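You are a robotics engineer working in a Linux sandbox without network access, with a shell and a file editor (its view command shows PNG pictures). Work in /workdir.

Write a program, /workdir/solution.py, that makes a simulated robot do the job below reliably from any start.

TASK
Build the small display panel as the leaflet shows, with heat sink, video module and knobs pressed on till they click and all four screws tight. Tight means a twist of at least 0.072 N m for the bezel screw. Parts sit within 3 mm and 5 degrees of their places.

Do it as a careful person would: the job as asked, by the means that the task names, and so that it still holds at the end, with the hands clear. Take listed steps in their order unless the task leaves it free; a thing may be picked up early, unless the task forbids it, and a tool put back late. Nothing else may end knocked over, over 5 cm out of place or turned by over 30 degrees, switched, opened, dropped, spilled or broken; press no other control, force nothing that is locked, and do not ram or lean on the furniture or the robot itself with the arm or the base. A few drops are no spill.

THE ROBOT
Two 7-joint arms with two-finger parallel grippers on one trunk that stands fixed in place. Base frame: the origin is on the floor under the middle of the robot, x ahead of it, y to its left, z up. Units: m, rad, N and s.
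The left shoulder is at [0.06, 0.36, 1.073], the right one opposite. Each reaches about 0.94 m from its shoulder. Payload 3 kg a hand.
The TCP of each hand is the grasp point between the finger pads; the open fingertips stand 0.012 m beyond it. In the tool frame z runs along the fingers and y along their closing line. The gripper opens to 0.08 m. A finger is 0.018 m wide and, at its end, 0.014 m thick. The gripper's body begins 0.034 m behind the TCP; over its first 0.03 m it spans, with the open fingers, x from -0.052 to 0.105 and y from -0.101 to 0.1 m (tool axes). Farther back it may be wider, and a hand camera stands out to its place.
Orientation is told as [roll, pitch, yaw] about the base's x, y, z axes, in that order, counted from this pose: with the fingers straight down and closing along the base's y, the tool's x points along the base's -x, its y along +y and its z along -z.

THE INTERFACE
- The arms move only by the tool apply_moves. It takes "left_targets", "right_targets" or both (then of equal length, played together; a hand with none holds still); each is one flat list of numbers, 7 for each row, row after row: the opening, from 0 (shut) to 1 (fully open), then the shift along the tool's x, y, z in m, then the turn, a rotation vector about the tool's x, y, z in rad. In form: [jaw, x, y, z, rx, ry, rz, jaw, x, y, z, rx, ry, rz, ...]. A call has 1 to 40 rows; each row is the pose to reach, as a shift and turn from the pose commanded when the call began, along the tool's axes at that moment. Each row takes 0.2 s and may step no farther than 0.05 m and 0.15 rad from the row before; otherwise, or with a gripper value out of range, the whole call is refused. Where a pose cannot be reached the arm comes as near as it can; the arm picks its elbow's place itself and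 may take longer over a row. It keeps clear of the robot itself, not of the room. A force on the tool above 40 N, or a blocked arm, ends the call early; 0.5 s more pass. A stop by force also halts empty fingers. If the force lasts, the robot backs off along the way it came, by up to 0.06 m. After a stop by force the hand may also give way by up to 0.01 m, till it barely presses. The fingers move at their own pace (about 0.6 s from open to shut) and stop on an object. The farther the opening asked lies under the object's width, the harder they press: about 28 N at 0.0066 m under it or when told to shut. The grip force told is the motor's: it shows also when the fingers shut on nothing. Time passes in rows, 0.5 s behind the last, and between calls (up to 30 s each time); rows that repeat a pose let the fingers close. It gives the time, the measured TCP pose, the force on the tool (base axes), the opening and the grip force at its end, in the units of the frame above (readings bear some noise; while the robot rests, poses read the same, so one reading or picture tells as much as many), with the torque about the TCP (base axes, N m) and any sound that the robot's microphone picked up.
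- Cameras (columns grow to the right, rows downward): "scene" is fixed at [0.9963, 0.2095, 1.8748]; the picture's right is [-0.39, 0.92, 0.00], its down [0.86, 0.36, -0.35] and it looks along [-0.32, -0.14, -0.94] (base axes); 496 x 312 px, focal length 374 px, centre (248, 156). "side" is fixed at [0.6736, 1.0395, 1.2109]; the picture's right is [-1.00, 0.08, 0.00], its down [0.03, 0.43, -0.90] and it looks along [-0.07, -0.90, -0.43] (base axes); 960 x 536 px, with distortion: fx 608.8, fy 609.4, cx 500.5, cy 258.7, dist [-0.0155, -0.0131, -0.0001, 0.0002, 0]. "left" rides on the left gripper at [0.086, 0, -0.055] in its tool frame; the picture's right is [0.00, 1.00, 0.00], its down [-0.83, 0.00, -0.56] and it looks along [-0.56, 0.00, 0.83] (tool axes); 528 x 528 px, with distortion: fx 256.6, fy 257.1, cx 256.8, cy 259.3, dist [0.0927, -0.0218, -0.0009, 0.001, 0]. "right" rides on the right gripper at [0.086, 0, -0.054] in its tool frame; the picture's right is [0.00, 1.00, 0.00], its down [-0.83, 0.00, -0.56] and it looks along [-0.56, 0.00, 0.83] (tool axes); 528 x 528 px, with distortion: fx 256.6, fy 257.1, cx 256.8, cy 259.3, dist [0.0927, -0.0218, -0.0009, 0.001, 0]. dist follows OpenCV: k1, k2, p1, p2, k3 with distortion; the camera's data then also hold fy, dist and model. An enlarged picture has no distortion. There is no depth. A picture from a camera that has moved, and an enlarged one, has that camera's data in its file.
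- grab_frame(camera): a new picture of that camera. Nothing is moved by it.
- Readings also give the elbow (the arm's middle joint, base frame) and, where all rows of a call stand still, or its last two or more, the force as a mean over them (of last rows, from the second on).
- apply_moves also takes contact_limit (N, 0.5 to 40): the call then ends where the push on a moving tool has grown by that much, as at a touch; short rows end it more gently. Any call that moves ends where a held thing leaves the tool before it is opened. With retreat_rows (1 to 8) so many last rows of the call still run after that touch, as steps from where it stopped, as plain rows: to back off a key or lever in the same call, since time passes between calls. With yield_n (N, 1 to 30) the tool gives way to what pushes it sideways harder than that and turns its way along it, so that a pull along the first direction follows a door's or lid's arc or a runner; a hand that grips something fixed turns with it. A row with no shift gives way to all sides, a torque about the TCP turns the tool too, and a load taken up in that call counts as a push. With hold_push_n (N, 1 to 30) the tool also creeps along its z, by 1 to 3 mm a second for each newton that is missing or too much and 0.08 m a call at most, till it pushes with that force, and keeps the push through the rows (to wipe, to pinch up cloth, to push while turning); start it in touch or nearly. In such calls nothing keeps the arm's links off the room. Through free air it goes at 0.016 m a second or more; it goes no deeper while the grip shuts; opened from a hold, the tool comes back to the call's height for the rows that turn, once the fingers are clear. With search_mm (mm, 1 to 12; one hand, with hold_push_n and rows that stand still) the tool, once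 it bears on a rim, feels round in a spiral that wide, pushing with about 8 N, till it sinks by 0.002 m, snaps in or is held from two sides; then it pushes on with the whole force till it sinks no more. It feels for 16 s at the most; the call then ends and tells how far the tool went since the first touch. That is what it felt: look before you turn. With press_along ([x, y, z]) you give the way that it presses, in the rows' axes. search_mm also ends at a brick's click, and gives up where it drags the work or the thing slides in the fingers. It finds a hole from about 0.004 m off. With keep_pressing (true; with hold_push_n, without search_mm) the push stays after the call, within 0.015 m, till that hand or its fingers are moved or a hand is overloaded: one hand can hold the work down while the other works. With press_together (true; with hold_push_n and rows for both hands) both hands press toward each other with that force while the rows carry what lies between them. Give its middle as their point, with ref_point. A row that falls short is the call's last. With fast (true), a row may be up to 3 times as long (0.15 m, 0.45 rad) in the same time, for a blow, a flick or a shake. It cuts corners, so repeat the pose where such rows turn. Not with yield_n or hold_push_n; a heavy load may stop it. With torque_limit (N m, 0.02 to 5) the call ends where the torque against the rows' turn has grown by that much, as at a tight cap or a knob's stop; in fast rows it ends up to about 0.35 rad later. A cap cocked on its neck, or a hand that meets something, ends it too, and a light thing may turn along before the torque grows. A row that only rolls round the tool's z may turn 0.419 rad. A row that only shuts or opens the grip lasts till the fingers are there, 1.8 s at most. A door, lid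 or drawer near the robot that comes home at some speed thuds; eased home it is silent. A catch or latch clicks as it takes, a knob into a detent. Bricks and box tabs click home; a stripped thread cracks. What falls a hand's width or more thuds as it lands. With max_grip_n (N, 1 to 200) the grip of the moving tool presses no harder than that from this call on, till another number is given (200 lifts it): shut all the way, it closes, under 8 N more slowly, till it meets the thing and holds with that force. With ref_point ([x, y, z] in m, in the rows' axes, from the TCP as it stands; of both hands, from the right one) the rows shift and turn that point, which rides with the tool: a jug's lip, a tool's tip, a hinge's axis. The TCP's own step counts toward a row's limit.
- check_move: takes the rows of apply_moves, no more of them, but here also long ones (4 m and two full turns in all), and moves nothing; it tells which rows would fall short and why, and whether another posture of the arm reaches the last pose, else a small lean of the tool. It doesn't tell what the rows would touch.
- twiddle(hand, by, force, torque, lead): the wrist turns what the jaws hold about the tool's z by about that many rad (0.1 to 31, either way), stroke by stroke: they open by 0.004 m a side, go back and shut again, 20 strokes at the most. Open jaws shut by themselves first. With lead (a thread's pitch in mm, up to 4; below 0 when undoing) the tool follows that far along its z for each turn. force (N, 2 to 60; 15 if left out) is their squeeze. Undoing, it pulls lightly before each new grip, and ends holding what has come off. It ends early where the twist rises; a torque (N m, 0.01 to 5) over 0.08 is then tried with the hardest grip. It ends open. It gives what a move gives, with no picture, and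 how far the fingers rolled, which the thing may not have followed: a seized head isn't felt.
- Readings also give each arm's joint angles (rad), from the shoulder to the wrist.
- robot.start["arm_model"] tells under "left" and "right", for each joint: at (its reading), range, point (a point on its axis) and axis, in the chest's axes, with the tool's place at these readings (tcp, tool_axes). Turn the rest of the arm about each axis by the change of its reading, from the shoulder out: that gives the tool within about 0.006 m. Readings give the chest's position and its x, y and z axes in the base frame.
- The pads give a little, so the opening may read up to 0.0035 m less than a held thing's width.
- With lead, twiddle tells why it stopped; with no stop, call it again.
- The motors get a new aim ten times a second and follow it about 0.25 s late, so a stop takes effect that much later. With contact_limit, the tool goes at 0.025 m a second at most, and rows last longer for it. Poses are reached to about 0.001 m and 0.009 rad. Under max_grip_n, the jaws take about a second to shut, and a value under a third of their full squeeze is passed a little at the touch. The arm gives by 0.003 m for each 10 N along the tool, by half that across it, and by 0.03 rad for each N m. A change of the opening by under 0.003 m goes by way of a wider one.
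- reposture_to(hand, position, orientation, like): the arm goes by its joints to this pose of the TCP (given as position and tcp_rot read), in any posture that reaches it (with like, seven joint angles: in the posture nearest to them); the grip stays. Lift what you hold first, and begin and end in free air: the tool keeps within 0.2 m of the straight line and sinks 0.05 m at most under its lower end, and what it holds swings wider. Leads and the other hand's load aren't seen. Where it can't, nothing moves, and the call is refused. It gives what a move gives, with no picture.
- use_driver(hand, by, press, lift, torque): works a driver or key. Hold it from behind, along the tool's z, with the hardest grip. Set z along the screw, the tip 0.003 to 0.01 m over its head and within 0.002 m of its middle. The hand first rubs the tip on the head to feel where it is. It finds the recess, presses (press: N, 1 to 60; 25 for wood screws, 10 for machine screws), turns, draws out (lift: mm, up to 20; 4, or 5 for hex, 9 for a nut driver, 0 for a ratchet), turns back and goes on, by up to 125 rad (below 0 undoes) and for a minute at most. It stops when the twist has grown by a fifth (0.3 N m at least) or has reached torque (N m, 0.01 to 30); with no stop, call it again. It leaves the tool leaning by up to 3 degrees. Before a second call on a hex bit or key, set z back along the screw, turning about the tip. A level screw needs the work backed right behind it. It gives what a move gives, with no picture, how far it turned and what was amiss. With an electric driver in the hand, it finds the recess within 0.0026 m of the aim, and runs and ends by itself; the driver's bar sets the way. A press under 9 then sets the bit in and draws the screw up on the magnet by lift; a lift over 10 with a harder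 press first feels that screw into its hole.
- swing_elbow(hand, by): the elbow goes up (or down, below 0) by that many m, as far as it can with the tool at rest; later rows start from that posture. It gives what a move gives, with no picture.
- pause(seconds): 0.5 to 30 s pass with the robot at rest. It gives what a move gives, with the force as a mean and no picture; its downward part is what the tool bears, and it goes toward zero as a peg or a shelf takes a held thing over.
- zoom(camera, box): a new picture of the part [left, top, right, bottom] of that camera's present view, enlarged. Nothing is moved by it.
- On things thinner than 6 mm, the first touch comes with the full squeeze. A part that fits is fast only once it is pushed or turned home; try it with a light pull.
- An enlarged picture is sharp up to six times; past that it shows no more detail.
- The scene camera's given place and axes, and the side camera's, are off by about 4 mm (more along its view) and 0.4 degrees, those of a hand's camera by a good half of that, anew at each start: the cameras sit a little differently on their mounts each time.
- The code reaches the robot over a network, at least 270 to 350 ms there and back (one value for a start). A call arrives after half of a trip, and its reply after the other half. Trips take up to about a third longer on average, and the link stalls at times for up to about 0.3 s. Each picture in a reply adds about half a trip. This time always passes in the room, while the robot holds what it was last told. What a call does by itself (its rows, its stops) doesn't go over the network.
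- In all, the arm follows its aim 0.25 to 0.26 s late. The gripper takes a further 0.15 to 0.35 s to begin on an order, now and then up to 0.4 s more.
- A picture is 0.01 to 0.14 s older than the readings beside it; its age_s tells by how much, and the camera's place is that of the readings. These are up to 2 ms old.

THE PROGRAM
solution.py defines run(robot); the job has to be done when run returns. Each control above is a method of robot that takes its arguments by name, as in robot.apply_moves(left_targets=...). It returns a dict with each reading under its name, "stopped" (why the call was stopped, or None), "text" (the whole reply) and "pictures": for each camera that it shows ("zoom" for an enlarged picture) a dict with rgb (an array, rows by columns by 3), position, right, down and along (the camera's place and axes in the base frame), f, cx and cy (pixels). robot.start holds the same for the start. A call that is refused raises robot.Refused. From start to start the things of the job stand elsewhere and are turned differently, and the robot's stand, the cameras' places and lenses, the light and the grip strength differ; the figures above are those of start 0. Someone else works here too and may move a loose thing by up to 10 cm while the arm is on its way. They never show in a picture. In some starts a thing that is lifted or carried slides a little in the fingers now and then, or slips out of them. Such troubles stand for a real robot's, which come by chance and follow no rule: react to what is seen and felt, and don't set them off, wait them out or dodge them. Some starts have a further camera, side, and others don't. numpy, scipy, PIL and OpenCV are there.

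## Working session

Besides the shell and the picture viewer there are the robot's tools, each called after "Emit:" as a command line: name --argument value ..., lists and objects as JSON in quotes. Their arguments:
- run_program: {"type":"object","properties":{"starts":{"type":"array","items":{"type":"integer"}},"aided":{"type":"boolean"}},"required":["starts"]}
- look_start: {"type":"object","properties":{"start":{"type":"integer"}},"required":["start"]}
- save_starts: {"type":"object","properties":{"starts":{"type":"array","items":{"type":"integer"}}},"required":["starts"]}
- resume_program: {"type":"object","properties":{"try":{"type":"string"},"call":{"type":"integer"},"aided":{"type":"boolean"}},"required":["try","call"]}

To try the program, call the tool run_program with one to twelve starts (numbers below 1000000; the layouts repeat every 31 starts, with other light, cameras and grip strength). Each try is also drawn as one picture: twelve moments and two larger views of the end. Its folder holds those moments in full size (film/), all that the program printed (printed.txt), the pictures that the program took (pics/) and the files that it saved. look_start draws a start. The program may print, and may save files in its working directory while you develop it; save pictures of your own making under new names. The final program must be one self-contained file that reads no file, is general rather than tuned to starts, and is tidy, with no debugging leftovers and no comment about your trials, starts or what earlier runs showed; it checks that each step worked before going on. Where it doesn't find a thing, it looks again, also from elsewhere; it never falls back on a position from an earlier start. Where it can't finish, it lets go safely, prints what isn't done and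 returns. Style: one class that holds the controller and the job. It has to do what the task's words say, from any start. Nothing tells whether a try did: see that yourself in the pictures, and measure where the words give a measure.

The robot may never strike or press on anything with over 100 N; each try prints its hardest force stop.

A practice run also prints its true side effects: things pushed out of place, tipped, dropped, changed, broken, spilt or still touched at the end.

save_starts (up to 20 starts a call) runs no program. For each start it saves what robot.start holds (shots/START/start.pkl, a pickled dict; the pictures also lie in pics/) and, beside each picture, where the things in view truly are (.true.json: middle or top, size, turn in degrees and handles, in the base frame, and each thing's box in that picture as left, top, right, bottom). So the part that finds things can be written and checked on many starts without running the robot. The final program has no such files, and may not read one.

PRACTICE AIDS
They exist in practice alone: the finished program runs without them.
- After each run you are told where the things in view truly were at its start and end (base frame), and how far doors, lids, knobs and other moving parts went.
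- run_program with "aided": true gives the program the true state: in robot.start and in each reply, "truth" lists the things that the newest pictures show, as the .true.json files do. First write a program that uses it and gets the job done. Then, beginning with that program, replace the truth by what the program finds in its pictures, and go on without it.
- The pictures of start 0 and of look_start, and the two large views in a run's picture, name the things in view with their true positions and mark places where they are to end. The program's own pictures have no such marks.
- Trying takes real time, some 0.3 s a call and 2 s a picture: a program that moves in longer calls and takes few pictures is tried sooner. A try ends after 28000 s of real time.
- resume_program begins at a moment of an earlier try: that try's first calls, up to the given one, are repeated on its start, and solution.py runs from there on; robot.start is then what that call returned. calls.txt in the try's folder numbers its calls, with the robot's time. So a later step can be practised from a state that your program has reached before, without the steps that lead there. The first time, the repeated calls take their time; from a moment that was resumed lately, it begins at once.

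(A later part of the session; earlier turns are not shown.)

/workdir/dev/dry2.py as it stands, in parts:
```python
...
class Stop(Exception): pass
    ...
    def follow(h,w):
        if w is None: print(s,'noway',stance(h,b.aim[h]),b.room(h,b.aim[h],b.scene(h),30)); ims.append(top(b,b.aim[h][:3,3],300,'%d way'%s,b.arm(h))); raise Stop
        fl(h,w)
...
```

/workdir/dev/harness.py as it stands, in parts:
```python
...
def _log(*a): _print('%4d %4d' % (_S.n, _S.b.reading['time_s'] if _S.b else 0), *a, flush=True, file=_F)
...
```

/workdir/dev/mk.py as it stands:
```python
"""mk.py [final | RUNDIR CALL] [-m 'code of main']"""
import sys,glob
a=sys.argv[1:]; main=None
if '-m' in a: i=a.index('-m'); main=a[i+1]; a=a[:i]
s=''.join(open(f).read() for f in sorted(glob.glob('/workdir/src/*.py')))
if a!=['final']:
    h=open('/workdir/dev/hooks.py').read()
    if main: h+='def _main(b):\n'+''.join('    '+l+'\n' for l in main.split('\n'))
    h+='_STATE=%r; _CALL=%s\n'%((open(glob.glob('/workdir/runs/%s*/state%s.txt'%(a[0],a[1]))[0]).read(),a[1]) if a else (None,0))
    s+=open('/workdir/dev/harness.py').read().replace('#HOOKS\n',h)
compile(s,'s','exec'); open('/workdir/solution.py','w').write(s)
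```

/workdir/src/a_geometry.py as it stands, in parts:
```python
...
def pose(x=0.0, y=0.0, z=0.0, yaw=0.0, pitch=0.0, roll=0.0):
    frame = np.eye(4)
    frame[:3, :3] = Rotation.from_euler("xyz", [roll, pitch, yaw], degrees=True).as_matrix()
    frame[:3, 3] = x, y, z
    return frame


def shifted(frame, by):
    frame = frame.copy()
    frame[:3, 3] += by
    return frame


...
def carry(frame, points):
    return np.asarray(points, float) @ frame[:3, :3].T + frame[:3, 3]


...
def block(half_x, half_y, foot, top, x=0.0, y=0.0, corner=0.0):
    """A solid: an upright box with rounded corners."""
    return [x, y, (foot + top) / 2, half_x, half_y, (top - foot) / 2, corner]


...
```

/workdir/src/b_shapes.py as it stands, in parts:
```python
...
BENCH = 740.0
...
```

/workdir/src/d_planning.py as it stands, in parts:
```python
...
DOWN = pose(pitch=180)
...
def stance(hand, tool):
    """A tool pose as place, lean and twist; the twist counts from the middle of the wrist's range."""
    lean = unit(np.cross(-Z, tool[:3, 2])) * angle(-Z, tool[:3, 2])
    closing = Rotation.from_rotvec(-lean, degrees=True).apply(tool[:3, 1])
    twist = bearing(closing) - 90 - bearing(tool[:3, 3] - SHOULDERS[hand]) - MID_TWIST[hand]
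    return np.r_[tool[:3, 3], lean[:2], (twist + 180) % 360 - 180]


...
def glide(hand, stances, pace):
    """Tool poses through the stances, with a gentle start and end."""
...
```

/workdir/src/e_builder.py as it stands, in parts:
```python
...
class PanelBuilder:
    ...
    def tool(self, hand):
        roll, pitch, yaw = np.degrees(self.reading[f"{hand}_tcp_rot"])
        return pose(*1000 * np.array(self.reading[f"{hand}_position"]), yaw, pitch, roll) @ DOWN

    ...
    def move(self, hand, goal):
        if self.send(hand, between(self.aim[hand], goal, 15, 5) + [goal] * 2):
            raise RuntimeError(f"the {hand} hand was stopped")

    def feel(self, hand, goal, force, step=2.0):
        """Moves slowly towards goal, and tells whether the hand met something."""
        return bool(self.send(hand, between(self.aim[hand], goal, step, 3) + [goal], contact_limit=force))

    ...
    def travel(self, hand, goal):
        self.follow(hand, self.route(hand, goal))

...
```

View /workdir/pics/m.png

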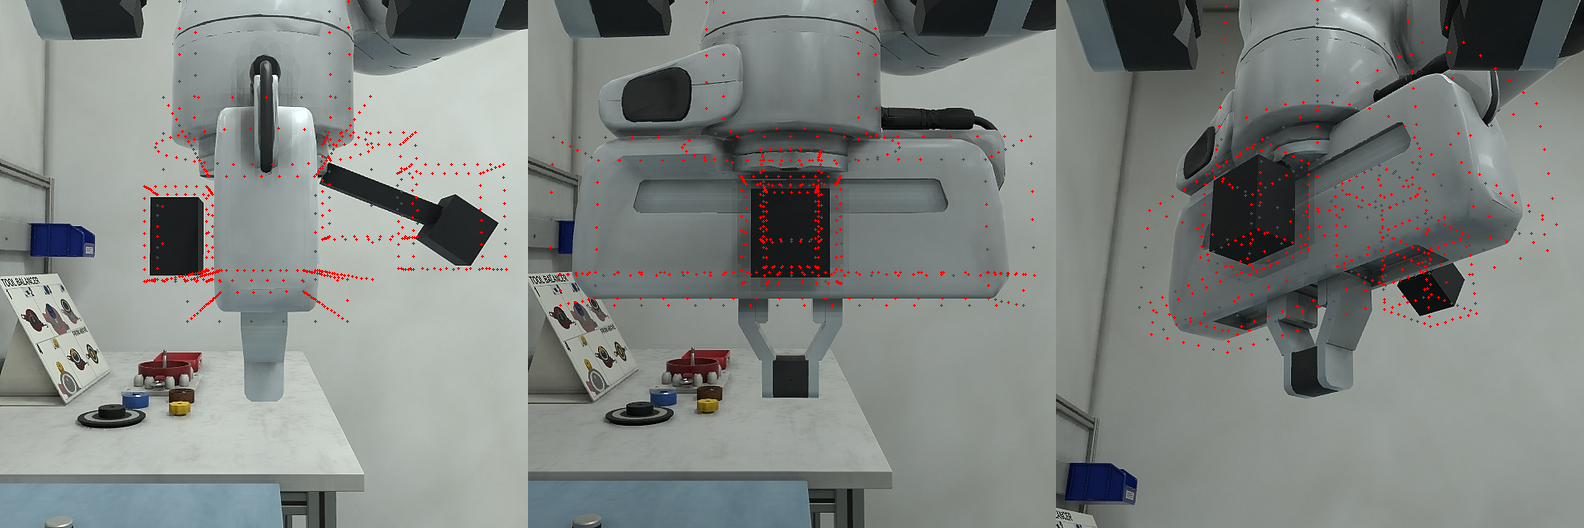

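```bash
cd /workdir; cat > /tmp/m.py <<'E'
b.jaw['right']=0; edge=474.9
b.travel('right',pose(440,-200,850)@DOWN)
P0=np.vstack([np.random.uniform(-1,1,(40000,3)).round(2).clip(-.9,.9)/.9*so[3:6]+so[:3] for so in np.array([block(17,101,-100,-37.4),block(12,16,-85,-44.5,-40),block(17,14,-82,-49,91)])])
def probe(yaw,pitch,ds):
    R=pose(yaw=yaw)@pose(pitch=pitch)@DOWN
    b.follow('right',glide('right',[stance('right',b.aim['right']),stance('right',shifted(R,[edge-ds[0],-200,850]))],1))
    for d in ds:
        T=shifted(R,[edge-d,-200,0]); P=carry(T,P0); z=BENCH-P[P[:,0]>edge-4,2].min()
        b.move('right',shifted(T,(z+20)*Z)); hit=b.feel('right',shifted(T,(z-20)*Z),2,1.5); M=b.tool('right')
        _log('PROBE',yaw,pitch,d,hit,'deeper than model %.1f'%(z-M[2,3]),'edge in tool',carry(inv(M),[edge,-200,BENCH]))
        b.move('right',shifted(T,(z+20)*Z))
    b.move('right',shifted(T,850*Z))
probe(0,0,[13,20])
probe(0,-22,[40,62,68])
probe(90,0,[35,90,98,103])
probe(90,22,[35,70,92])
probe(90,45,[35,92])
probe(90,-22,[35,92])
probe(180,0,[35,102,110])
E
python3 dev/mk.py 023_start2 366 -m "$(cat /tmp/m.py)"
```

```text
(no output)
```

Emit:
resume_program --try "023_start2" --call 366 --aided true

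```text
start 2: the program ran to its end; ended at 671 s after 13 calls; force stops 0; side effects: none; picture: runs/030_start2/film.png
truly, at the start (base frame, m): main board middle [0.56, 0.25, 0.758], turned -96.0 degrees; round speaker middle [0.511, -0.254, 0.747], turned 87.0 degrees; display module middle [0.639, 0.242, 0.758], turned -96.0 degrees; panel bezel middle [0.803, 0.295, 0.762], turned -100.0 degrees; heat sink middle [0.577, -0.22, 0.746], turned -115.0 degrees; video module middle [0.512, -0.546, 0.747], turned -161.0 degrees; bezel screw middle [0.52, -0.069, 0.748], turned 70.0 degrees; bezel screw middle [0.536, -0.148, 0.748], turned 48.0 degrees; bezel screw middle [0.592, -0.093, 0.748], turned 96.0 degrees; bezel screw middle [0.481, -0.385, 0.748], turned 177.0 degrees; control knob middle [0.666, -0.299, 0.76], turned -18.0 degrees; control knob middle [0.716, -0.531, 0.749], turned -173.0 degrees; display rest middle [0.599, 0.246, 0.746], turned -96.0 degrees; bezel rest middle [0.803, 0.295, 0.749], turned -100.0 degrees; small parts board middle [0.605, -0.39, 0.745], turned -90.0 degrees; electric cross screwdriver middle [0.831, -0.341, 0.899], turned -75.0 degrees
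truly, at the end (base frame, m): display module middle [0.695, -0.061, 0.789], turned -90.0 degrees; panel bezel middle [0.695, -0.061, 0.797], turned -90.0 degrees; bezel screw middle [0.654, 0.049, 0.801], turned 64.0 degrees; bezel screw middle [0.652, -0.169, 0.801], turned 146.0 degrees; bezel screw middle [0.738, 0.048, 0.801], turned -148.0 degrees; control knob middle [0.666, -0.299, 0.76], turned -18.0 degrees; control knob middle [0.716, -0.531, 0.749], turned -173.0 degrees; small parts board middle [0.605, -0.39, 0.745], turned -90.0 degrees; panel housing middle [0.695, -0.06, 0.784], turned -90.0 degrees; cross screwdriver middle [0.736, -0.338, 0.755], turned -89.0 degrees; way bar (green end pushed in: it drives in; red: o middle [0.826, -0.342, 0.848], slid to 0.005 (shut -0.005, open 0.005); display rest middle [0.599, 0.246, 0.746], turned -96.0 degrees; electric cross screwdriver middle [0.831, -0.341, 0.899], turned -75.0 degrees; electric cross screwdriver shaft middle [0.831, -0.34, 0.795], turned to 0.0 degrees (shut 0.0, open 360.0); tool block middle [0.832, -0.34, 0.775], turned -75.0 degrees
truly, parts that move: way bar (green end pushed in: it drives in; red: o slides from -5 (shut) to 5 (open) mm: 5 at the start, 5 to 5 on the way, 5 at the end; electric cross screwdriver shaft turns from 0 (shut) to 360 (open) degrees: 0 at the start, 0 to 0 on the way, 0 at the end
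379 Traceback (most recent call last):
  File "solution.py", line 1476, in run
    try: _main(b)
         ~~~~~^^^
  File "solution.py", line 1460, in _main
    probe(0,-22,[40,62,68])
    ~~~~~^^^^^^^^^^^^^^^^^^
  File "solution.py", line 1454, in probe
    T=shifted(R,[edge-d,-200,0]); P=carry(T,P0); z=BENCH-P[P[:,0]>edge-4,2].min()
                                                         ~~~~~~~~~~~~~~~~~~~~~~^^
    return umr_minimum(a, axis, None, out, keepdims, initial, where)
ValueError: zero-size array to reduction operation minimum which has no identity

379 END pictures 0 real 18 cpu 0
```

```bash
cd /workdir; grep -v '\.mv' runs/030_start2/log.txt | cut -c1-190
```

```text
 373  656 PROBE 0 0 13 True deeper than model -3.4 edge in tool [-12.4  -0.  -34. ]
 376  664 PROBE 0 0 20 True deeper than model 7.8 edge in tool [-19.7   1.4 -45.2]
 379  671 PRINT Traceback (most recent call last):
  File "solution.py", line 1476, in run
    try: _main(b)
         ~~~~~^^^
  File "solution.py", line 1460, in _main
    probe(0,-22,[40,62,68])
    ~~~~~^^^^^^^^^^^^^^^^^^
  File "solution.py", line 1454, in probe
    T=shifted(R,[edge-d,-200,0]); P=carry(T,P0); z=BENCH-P[P[:,0]>edge-4,2].min()
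                                                         ~~~~~~~~~~~~~~~~~~~~~~^^
    return umr_minimum(a, axis, None, out, keepdims, initial, where)
ValueError: zero-size array to reduction operation minimum which has no identity

 379  671 PRINT END pictures 0 real 18 cpu 0
```

```bash
cd /workdir; ls; ls src dev; wc -l src/*; cat src/a_geometry.py src/b_shapes.py
```

```text
dev
pics
runs
shots
solution.py
src
start0
dev:
ba.py
base.py
base2.py
bf.py
big_bezel.pkl
big_board.pkl
big_display.pkl
big_holder.pkl
big_leaflet.pkl
big_rest.pkl
big_screwdriver.pkl
big_tray.pkl
cal.pkl
cal0.npy
cal0.py
data.py
dry.py
dry2.py
harness.py
hooks.py
layout0.pkl
layout1.pkl
layout10.pkl
layout11.pkl
layout12.pkl
layout13.pkl
layout14.pkl
layout15.pkl
layout16.pkl
layout17.pkl
layout18.pkl
layout19.pkl
layout2.pkl
layout3.pkl
layout4.pkl
layout5.pkl
layout6.pkl
layout7.pkl
layout8.pkl
layout9.pkl
lib.py
mk.py
mont.py
t1.py
t2.py
t3.py
t4.py
t5.py
t6.py
t7.py
t8.py
t9.py
truth.py
vis.py

src:
a_geometry.py
b_shapes.py
c_vision.py
d_planning.py
e_builder.py
  117 src/a_geometry.py
  160 src/b_shapes.py
  272 src/c_vision.py
  158 src/d_planning.py
  641 src/e_builder.py
 1348 total
"""Builds the small display panel with two arms, guided by the hand cameras.

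Lengths are in mm and angles in degrees; only the calls to the robot use m and rad.
A pose is a 4x4 matrix. The frame of a thing lies in the middle of its underside.
"""
from itertools import combinations, product
from types import SimpleNamespace as Record

import cv2
import numpy as np
from numpy.lib.stride_tricks import sliding_window_view
from numpy.linalg import inv, norm
from scipy.ndimage import gaussian_filter1d
from scipy.optimize import least_squares
from scipy.spatial.transform import Rotation

# ---------------------------------------------------------------- geometry

X, Y, Z = np.eye(3)
HANDS = ("left", "right")


def pose(x=0.0, y=0.0, z=0.0, yaw=0.0, pitch=0.0, roll=0.0):
    frame = np.eye(4)
    frame[:3, :3] = Rotation.from_euler("xyz", [roll, pitch, yaw], degrees=True).as_matrix()
    frame[:3, 3] = x, y, z
    return frame


def shifted(frame, by):
    frame = frame.copy()
    frame[:3, 3] += by
    return frame


def nudged(frame, step):
    """The frame shifted by step[:3] and turned about its origin by the vector step[3:] (rad)."""
    frame = shifted(frame, step[:3])
    frame[:3, :3] = Rotation.from_rotvec(step[3:]).as_matrix() @ frame[:3, :3]
    return frame


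def difference(frame, other):
    """The step that nudges frame to other."""
    turn = Rotation.from_matrix(other[:3, :3] @ frame[:3, :3].T).as_rotvec()
    return np.r_[other[:3, 3] - frame[:3, 3], turn]


def between(frame, other, shift, turn):
    """Poses from frame (left out) to other, at most shift mm and turn degrees apart."""
    step = difference(frame, other)
    count = int(np.ceil(max(norm(step[:3]) / shift, np.degrees(norm(step[3:])) / turn, 1)))
    return [nudged(frame, step * (i + 1) / count) for i in range(count)]


def carry(frame, points):
    return np.asarray(points, float) @ frame[:3, :3].T + frame[:3, 3]


def unit(vector):
    return vector / (norm(vector, axis=-1, keepdims=True) + 1e-12)


def heading(degrees):
    return X * np.cos(np.radians(degrees)) + Y * np.sin(np.radians(degrees))


def bearing(vector):
    return np.degrees(np.arctan2(vector[1], vector[0]))


def angle(one, other):
    return np.degrees(np.arccos(np.clip(unit(one) @ unit(other), -1, 1)))


def tilt(frame):
    return angle(frame[:3, 2], Z)


def block(half_x, half_y, foot, top, x=0.0, y=0.0, corner=0.0):
    """A solid: an upright box with rounded corners."""
    return [x, y, (foot + top) / 2, half_x, half_y, (top - foot) / 2, corner]


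def post(radius, foot, top, x=0.0, y=0.0):
    return block(radius, radius, foot, top, x, y, radius)


def gap(points, solids):
    """Signed distance of each point from the nearest solid."""
    over = np.abs(points[..., None, :] - solids[:, :3]) - solids[:, 3:6]
    a, b, up = over[..., 0] + solids[:, 6], over[..., 1] + solids[:, 6], over[..., 2]
    side = np.hypot(a.clip(0), b.clip(0)) + np.maximum(a, b).clip(None, 0) - solids[:, 6]
    return (np.hypot(side.clip(0), up.clip(0)) + np.maximum(side, up).clip(None, 0)).min(-1)


def distance(thing, points, limit):
    """Signed distance of each point from a thing, or limit where that is less."""
    form, local = thing.form, carry(inv(thing.pose), points)
    near = ((local > form.low - limit) & (local < form.high + limit)).all(-1)
    distances = np.full(near.shape, float(limit))
    if near.any():
        distances[near] = gap(local[near], form.solids).clip(None, limit)
    return distances


def skin(solid):
    """Points spread along the edges of a solid."""
    half, corner = solid[3:6], solid[6]
    spacing = np.clip(half.max() / 4, 3, 12)
    lines = [np.linspace(-h, h, int(np.ceil(2 * h / spacing)) + 1) for h in half]
    grid = np.stack(np.meshgrid(*lines), -1).reshape(-1, 3)
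    grid = grid[(np.abs(grid) > half - 1e-6).sum(1) > 1]
    core = grid[:, :2].clip(corner - half[:2], half[:2] - corner)
    out = grid[:, :2] - core
    grid[:, :2] = core + unit(out) * norm(out, axis=1, keepdims=True).clip(0, corner)
    return grid + solid[:3]


# ---------------------------------------------------------------- what things look like
# An edge sample holds its place, tangent and outward direction, the normals of the two faces
# that meet in it (for edges that show only as an outline), and the colour on its inner side.

ANY, LIGHT, BLUE, GREEN = range(4)
DARK, WARM, RED = -LIGHT, -BLUE, -GREEN


def sample(place, tangent, outward, colour, other_face=None):
    faces = np.zeros(6) if other_face is None else np.r_[outward, other_face]
    outward = outward if other_face is None else outward + other_face
    return np.r_[place, tangent, outward * (-1 if colour < 0 else 1), faces, abs(colour)]


def circle(radius, z, colour, count, x=0.0, y=0.0, face=None):
    return [sample([x, y, z] + radius * heading(a), heading(a + 90), heading(a), colour, face)
            for a in np.arange(count) * 360 / count]


def rectangle(half_x, half_y, z, colour, spacing, x=0.0, y=0.0, corner=0.0, face=None):
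    samples = []
    for a in (0, 90, 180, 270):
        away, half = (half_y, half_x - corner) if a % 180 else (half_x, half_y - corner)
        count = max(1, round(2 * half / spacing))
        for along in (2 * np.arange(count) + 1 - count) * half / count:
            place = [x, y, z] + away * heading(a) + along * heading(a + 90)
            samples.append(sample(place, heading(a + 90), heading(a), colour, face))
    return samples


def outline(solid, colour, spacing, ends=(Z, -Z)):
    """The edges of a solid that can make up its silhouette."""
    x, y, z, half_x, half_y, half_z, corner = solid
    samples = []
    for face in ends:
        level = z + face[2] * half_z
        if corner == half_x:
            samples += circle(corner, level, colour, round(6.3 * corner / spacing), x, y, face)
        else:
            samples += rectangle(half_x, half_y, level, colour, spacing, x, y, corner, face)
    count, step = max(1, round(2 * half_z / spacing)), 15 if corner else 90
    for a, i in product(np.arange(step / 2, 360, step), range(count)):
        core = np.sign(heading(a)) * [half_x - corner, half_y - corner, 0]
        place = [x, y, z + (2 * i + 1 - count) * half_z / count] + core + corner * heading(a)
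        samples.append(sample(place, Z, heading(a - step / 2), colour, heading(a + step / 2)))
    return samples


def rounded_outline(solid, colour, spacing):
    """The same for a solid whose level edges are rounded like its upright ones."""
    samples, corner = [], solid[6]
    for turn in range(3):
        half_x, half_y, half_z = np.roll(solid[3:6], turn)
        for edge in outline([0, 0, 0, half_x, half_y, half_z - corner, corner], colour, spacing, ends=()):
            place, *directions = np.roll(edge[:15].reshape(5, 3), -turn, 1)
            samples.append(np.r_[place + solid[:3], np.ravel(directions), edge[15]])
    return samples


def shape(solids, edges=(), grain=1.0, fold=1):
    """grain: mm per cell when searching; fold: like positions in a turn, 0 for a round thing."""
    solids = np.array(solids, float)
    low, high = (solids[:, :3] - solids[:, 3:6]).min(0), (solids[:, :3] + solids[:, 3:6]).max(0)
    return Record(solids=solids, edges=np.array(edges), grain=grain, fold=fold, low=low, high=high,
                  middle=(low + high) / 2, radius=norm(high - low) / 2, skin=np.vstack([skin(s) for s in solids]))


BENCH = 740.0
PLATES = ("tray", "rest")
HOLES = [(109, -42), (109, 42), (-109, -42), (-109, 42)]
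SHAFTS = [(-98, 0), (98, 0)]


def small_shapes():
    body, cap = post(14.68, 2.2, 13.4), post(14.47, 13.4, 18)
    knob = shape([post(14.7, 0, 18)], outline(body, DARK, 3, ends=[-Z]) + outline(cap, ANY, 2.5, ends=[Z])
                 + circle(14.47, 13.4, LIGHT, 48, face=-Z), 0.8, 0)
    speaker = shape([post(17, 0, 15)], outline(post(16.9, 0.1, 15), ANY, 3) + circle(15.4, 15, DARK, 48), 0.6, 0)
    body, plug = block(12.9, 19.9, 5.3, 12.85, corner=1), block(4, 14, 0, 14)
    video = shape([body, plug], outline(body, BLUE, 3) + rectangle(8.04, 13.05, 14, WARM, 2), 1.2, 2)
    pins = [edge for x, y in product(np.linspace(-13.58, 13.58, 6), repeat=2)
            for edge in rectangle(1.42, 1.42, 13, LIGHT, 3, x, y)]
    sink = shape([block(15, 15, 0, 13)], pins + rectangle(14.8, 14.8, 0.2, ANY, 2.5, face=-Z), 0.6, 4)
    head, shank = post(4.5, 11.7, 14), post(2.43, 0.8, 11.7)
    crown = circle(3.62, 15.7, LIGHT, 24) + circle(2.85, 15.7, DARK, 24)
    screw = shape([head, post(3.6, 14, 15.7), post(2.4, 0, 12)],
                  outline(head, ANY, 0.8) + outline(shank, ANY, 1.2, ends=[-Z]) + crown, 0.3, 0)
    return dict(knob=knob, speaker=speaker, video=video, sink=sink, screw=screw)


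def large_shapes():
    plate, socket = block(48, 27, 0, 1.6, corner=2), block(6.57, 16.45, 1.6, 6.1, 23)
    marks = (circle(4, 1.6, WARM, 16, 42, 14) + circle(4, 1.6, WARM, 16, -42, -21)
             + rectangle(11.15, 11.15, 2.8, RED, 4, -18) + outline(socket, LIGHT, 3))
    board = shape([plate, socket, block(1, 17.5, 1.6, 6.1, -1.5), block(1, 17.5, 1.6, 6.1, -34.5),
                   block(3, 13, 1.6, 10, -44, 5)], outline(plate, GREEN, 4) + marks, 1.6)
    body = block(78, 28, 0, 9.3)
    display = shape([body], outline(body, ANY, 8) + rectangle(76.2, 26.1, 9.3, BLUE, 4), 2, 2)
    bars = [block(125, 16.3, 0, 6, 0, y, 8) for y in (-41.7, 41.7)] + [block(25.2, 50, 0, 6, x) for x in (-99.8, 99.8)]
    trim = rectangle(76.7, 27.7, 6.3, LIGHT, 5, corner=3) + rectangle(74.6, 25.6, 6.3, DARK, 5, corner=1)
    bezel = shape(bars, outline(block(125, 58, 0, 6, corner=12), DARK, 10) + trim, 2.2, 2)
    return dict(board=board, display=display, bezel=bezel)


def housing_shapes():
    walls = [block(120, 1.5, 0, 39, 0, y) for y in (-56.5, 56.5)] + [block(1.5, 53, 0, 39, x) for x in (-123.5, 123.5)]
    inside = ([block(125, 58, 0, 4, corner=12), post(20.5, 0, 9.5, 51)] + [post(7, 0, 38.1, *at) for at in HOLES]
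              + [block(4.5, 31.5, 0, 35, x) for x in (-77.3, 77.3)] + [post(3, 0, 60, *at) for at in SHAFTS]
              + [block(8, 8, 0, 33, *at) for at in SHAFTS]
              + [block(1, 3, 0, 30, *at) for at in product((-60, 60), (-52, 52))])
    inserts = [edge for at in HOLES for edge in outline(post(5.5, 38.1, 39, *at), WARM, 1.4)]
    housing = shape(walls + inside, inserts + rectangle(125, 58, 39, DARK, 10, corner=12, face=Z), 1.8, 2)
    posts = [post(10, 0, 26, *at) for at in [*product((-85, 85), (-68.5, 68.5)), (-135.5, 0), (135.5, 0)]]
    nest = shape([block(125, 87.5, -14, 0, -34), post(87.5, -14, 0, 91.5)] + posts)
    return dict(housing=housing, nest=nest)


def bench_shapes():
    tray, rest, holder = block(110, 80, 0, 11, corner=10), block(100, 80, 0, 4, corner=10), block(52, 35, 0, 70)
    plain = {kind: shape([body], outline(body, DARK, 6), 3, 2)
             for kind, body in dict(tray=tray, rest=rest, holder=holder).items()}
    steps = [block(210, 96 - 7 * i, 0, 20 * i + 20, 0, 7 * i + 1) for i in range(14)]
    leaflet = shape(steps, [edge for edge in rectangle(210, 96, 0, WARM, 5) if edge[1] < 0], 3)
    sections = [(post(2.9, -4, 99), WARM), (post(13.5, 100, 122), WARM), (post(14.5, 122, 142), DARK),
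                (post(17, 142, 186), DARK), (post(16.8, 186, 201), WARM)]
    screwdriver = shape([body for body, _ in sections],
                        [edge for body, colour in sections for edge in outline(body, colour, 4)], 3, 0)
    unknown = shape([block(700, 400, -14, 90), block(700, 200, -14, 255, 0, 280)])  # room for what is not yet seen
    stand = shape([block(100, 55, -19, -4)])
    return dict(plain, leaflet=leaflet, screwdriver=screwdriver, unknown=unknown, stand=stand)


def driver_shapes():
    cross = [edge for half in ((5, 1.1), (1.1, 5)) for edge in rectangle(*half, 220, LIGHT, 1.4) if norm(edge[:2]) > 2.2]
    solids = [block(21, 21, 118, 214, corner=7), block(18.5, 18.5, 114.5, 217.5, corner=7), post(14, 86, 219.8),
              post(34, 98, 106), post(2.9, 0, 86)]
    driver = shape(solids, rounded_outline(block(21.05, 21.05, 112, 220, corner=6.73), BLUE, 4) + cross, 1.5, 4)
    shaft = [post(2.9, 7.5, 19), post(3.3, 19, 32)]
    return dict(driver=driver, bit=shape(shaft, [edge for part in shaft for edge in outline(part, ANY, 0.8, ends=())], 0.5, 0))


def robot_shapes():
    finger = shape([block(9, 7, -5, 12.3, 0, 7), block(9.5, 10, -14, -5, 0, 10), block(10.5, 12.8, -33, -14, 0, 12.8)])
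    palm = shape([block(26, 102, -45, -31.5), block(34, 104, -105, -45), block(14, 20, -85, -42, -40),
                  block(21, 16, -95, -47, 89), block(20, 16, -110, -62, 50), post(52, -270, -105)])
    return dict(finger=finger, palm=palm, forearm=shape([post(62, -55, 250)]))


SHAPES = {**small_shapes(), **large_shapes(), **housing_shapes(), **bench_shapes(), **driver_shapes(), **robot_shapes()}


def make_thing(kind, frame):
    """hand and held: who holds it, and its pose in that tool's frame; fast: clicked in or tightened."""
    return Record(kind=kind, form=SHAPES[kind], pose=frame, hand=None, held=None, fitted=False, fast=False)


def middle(thing):
    return carry(thing.pose, thing.form.middle)
```

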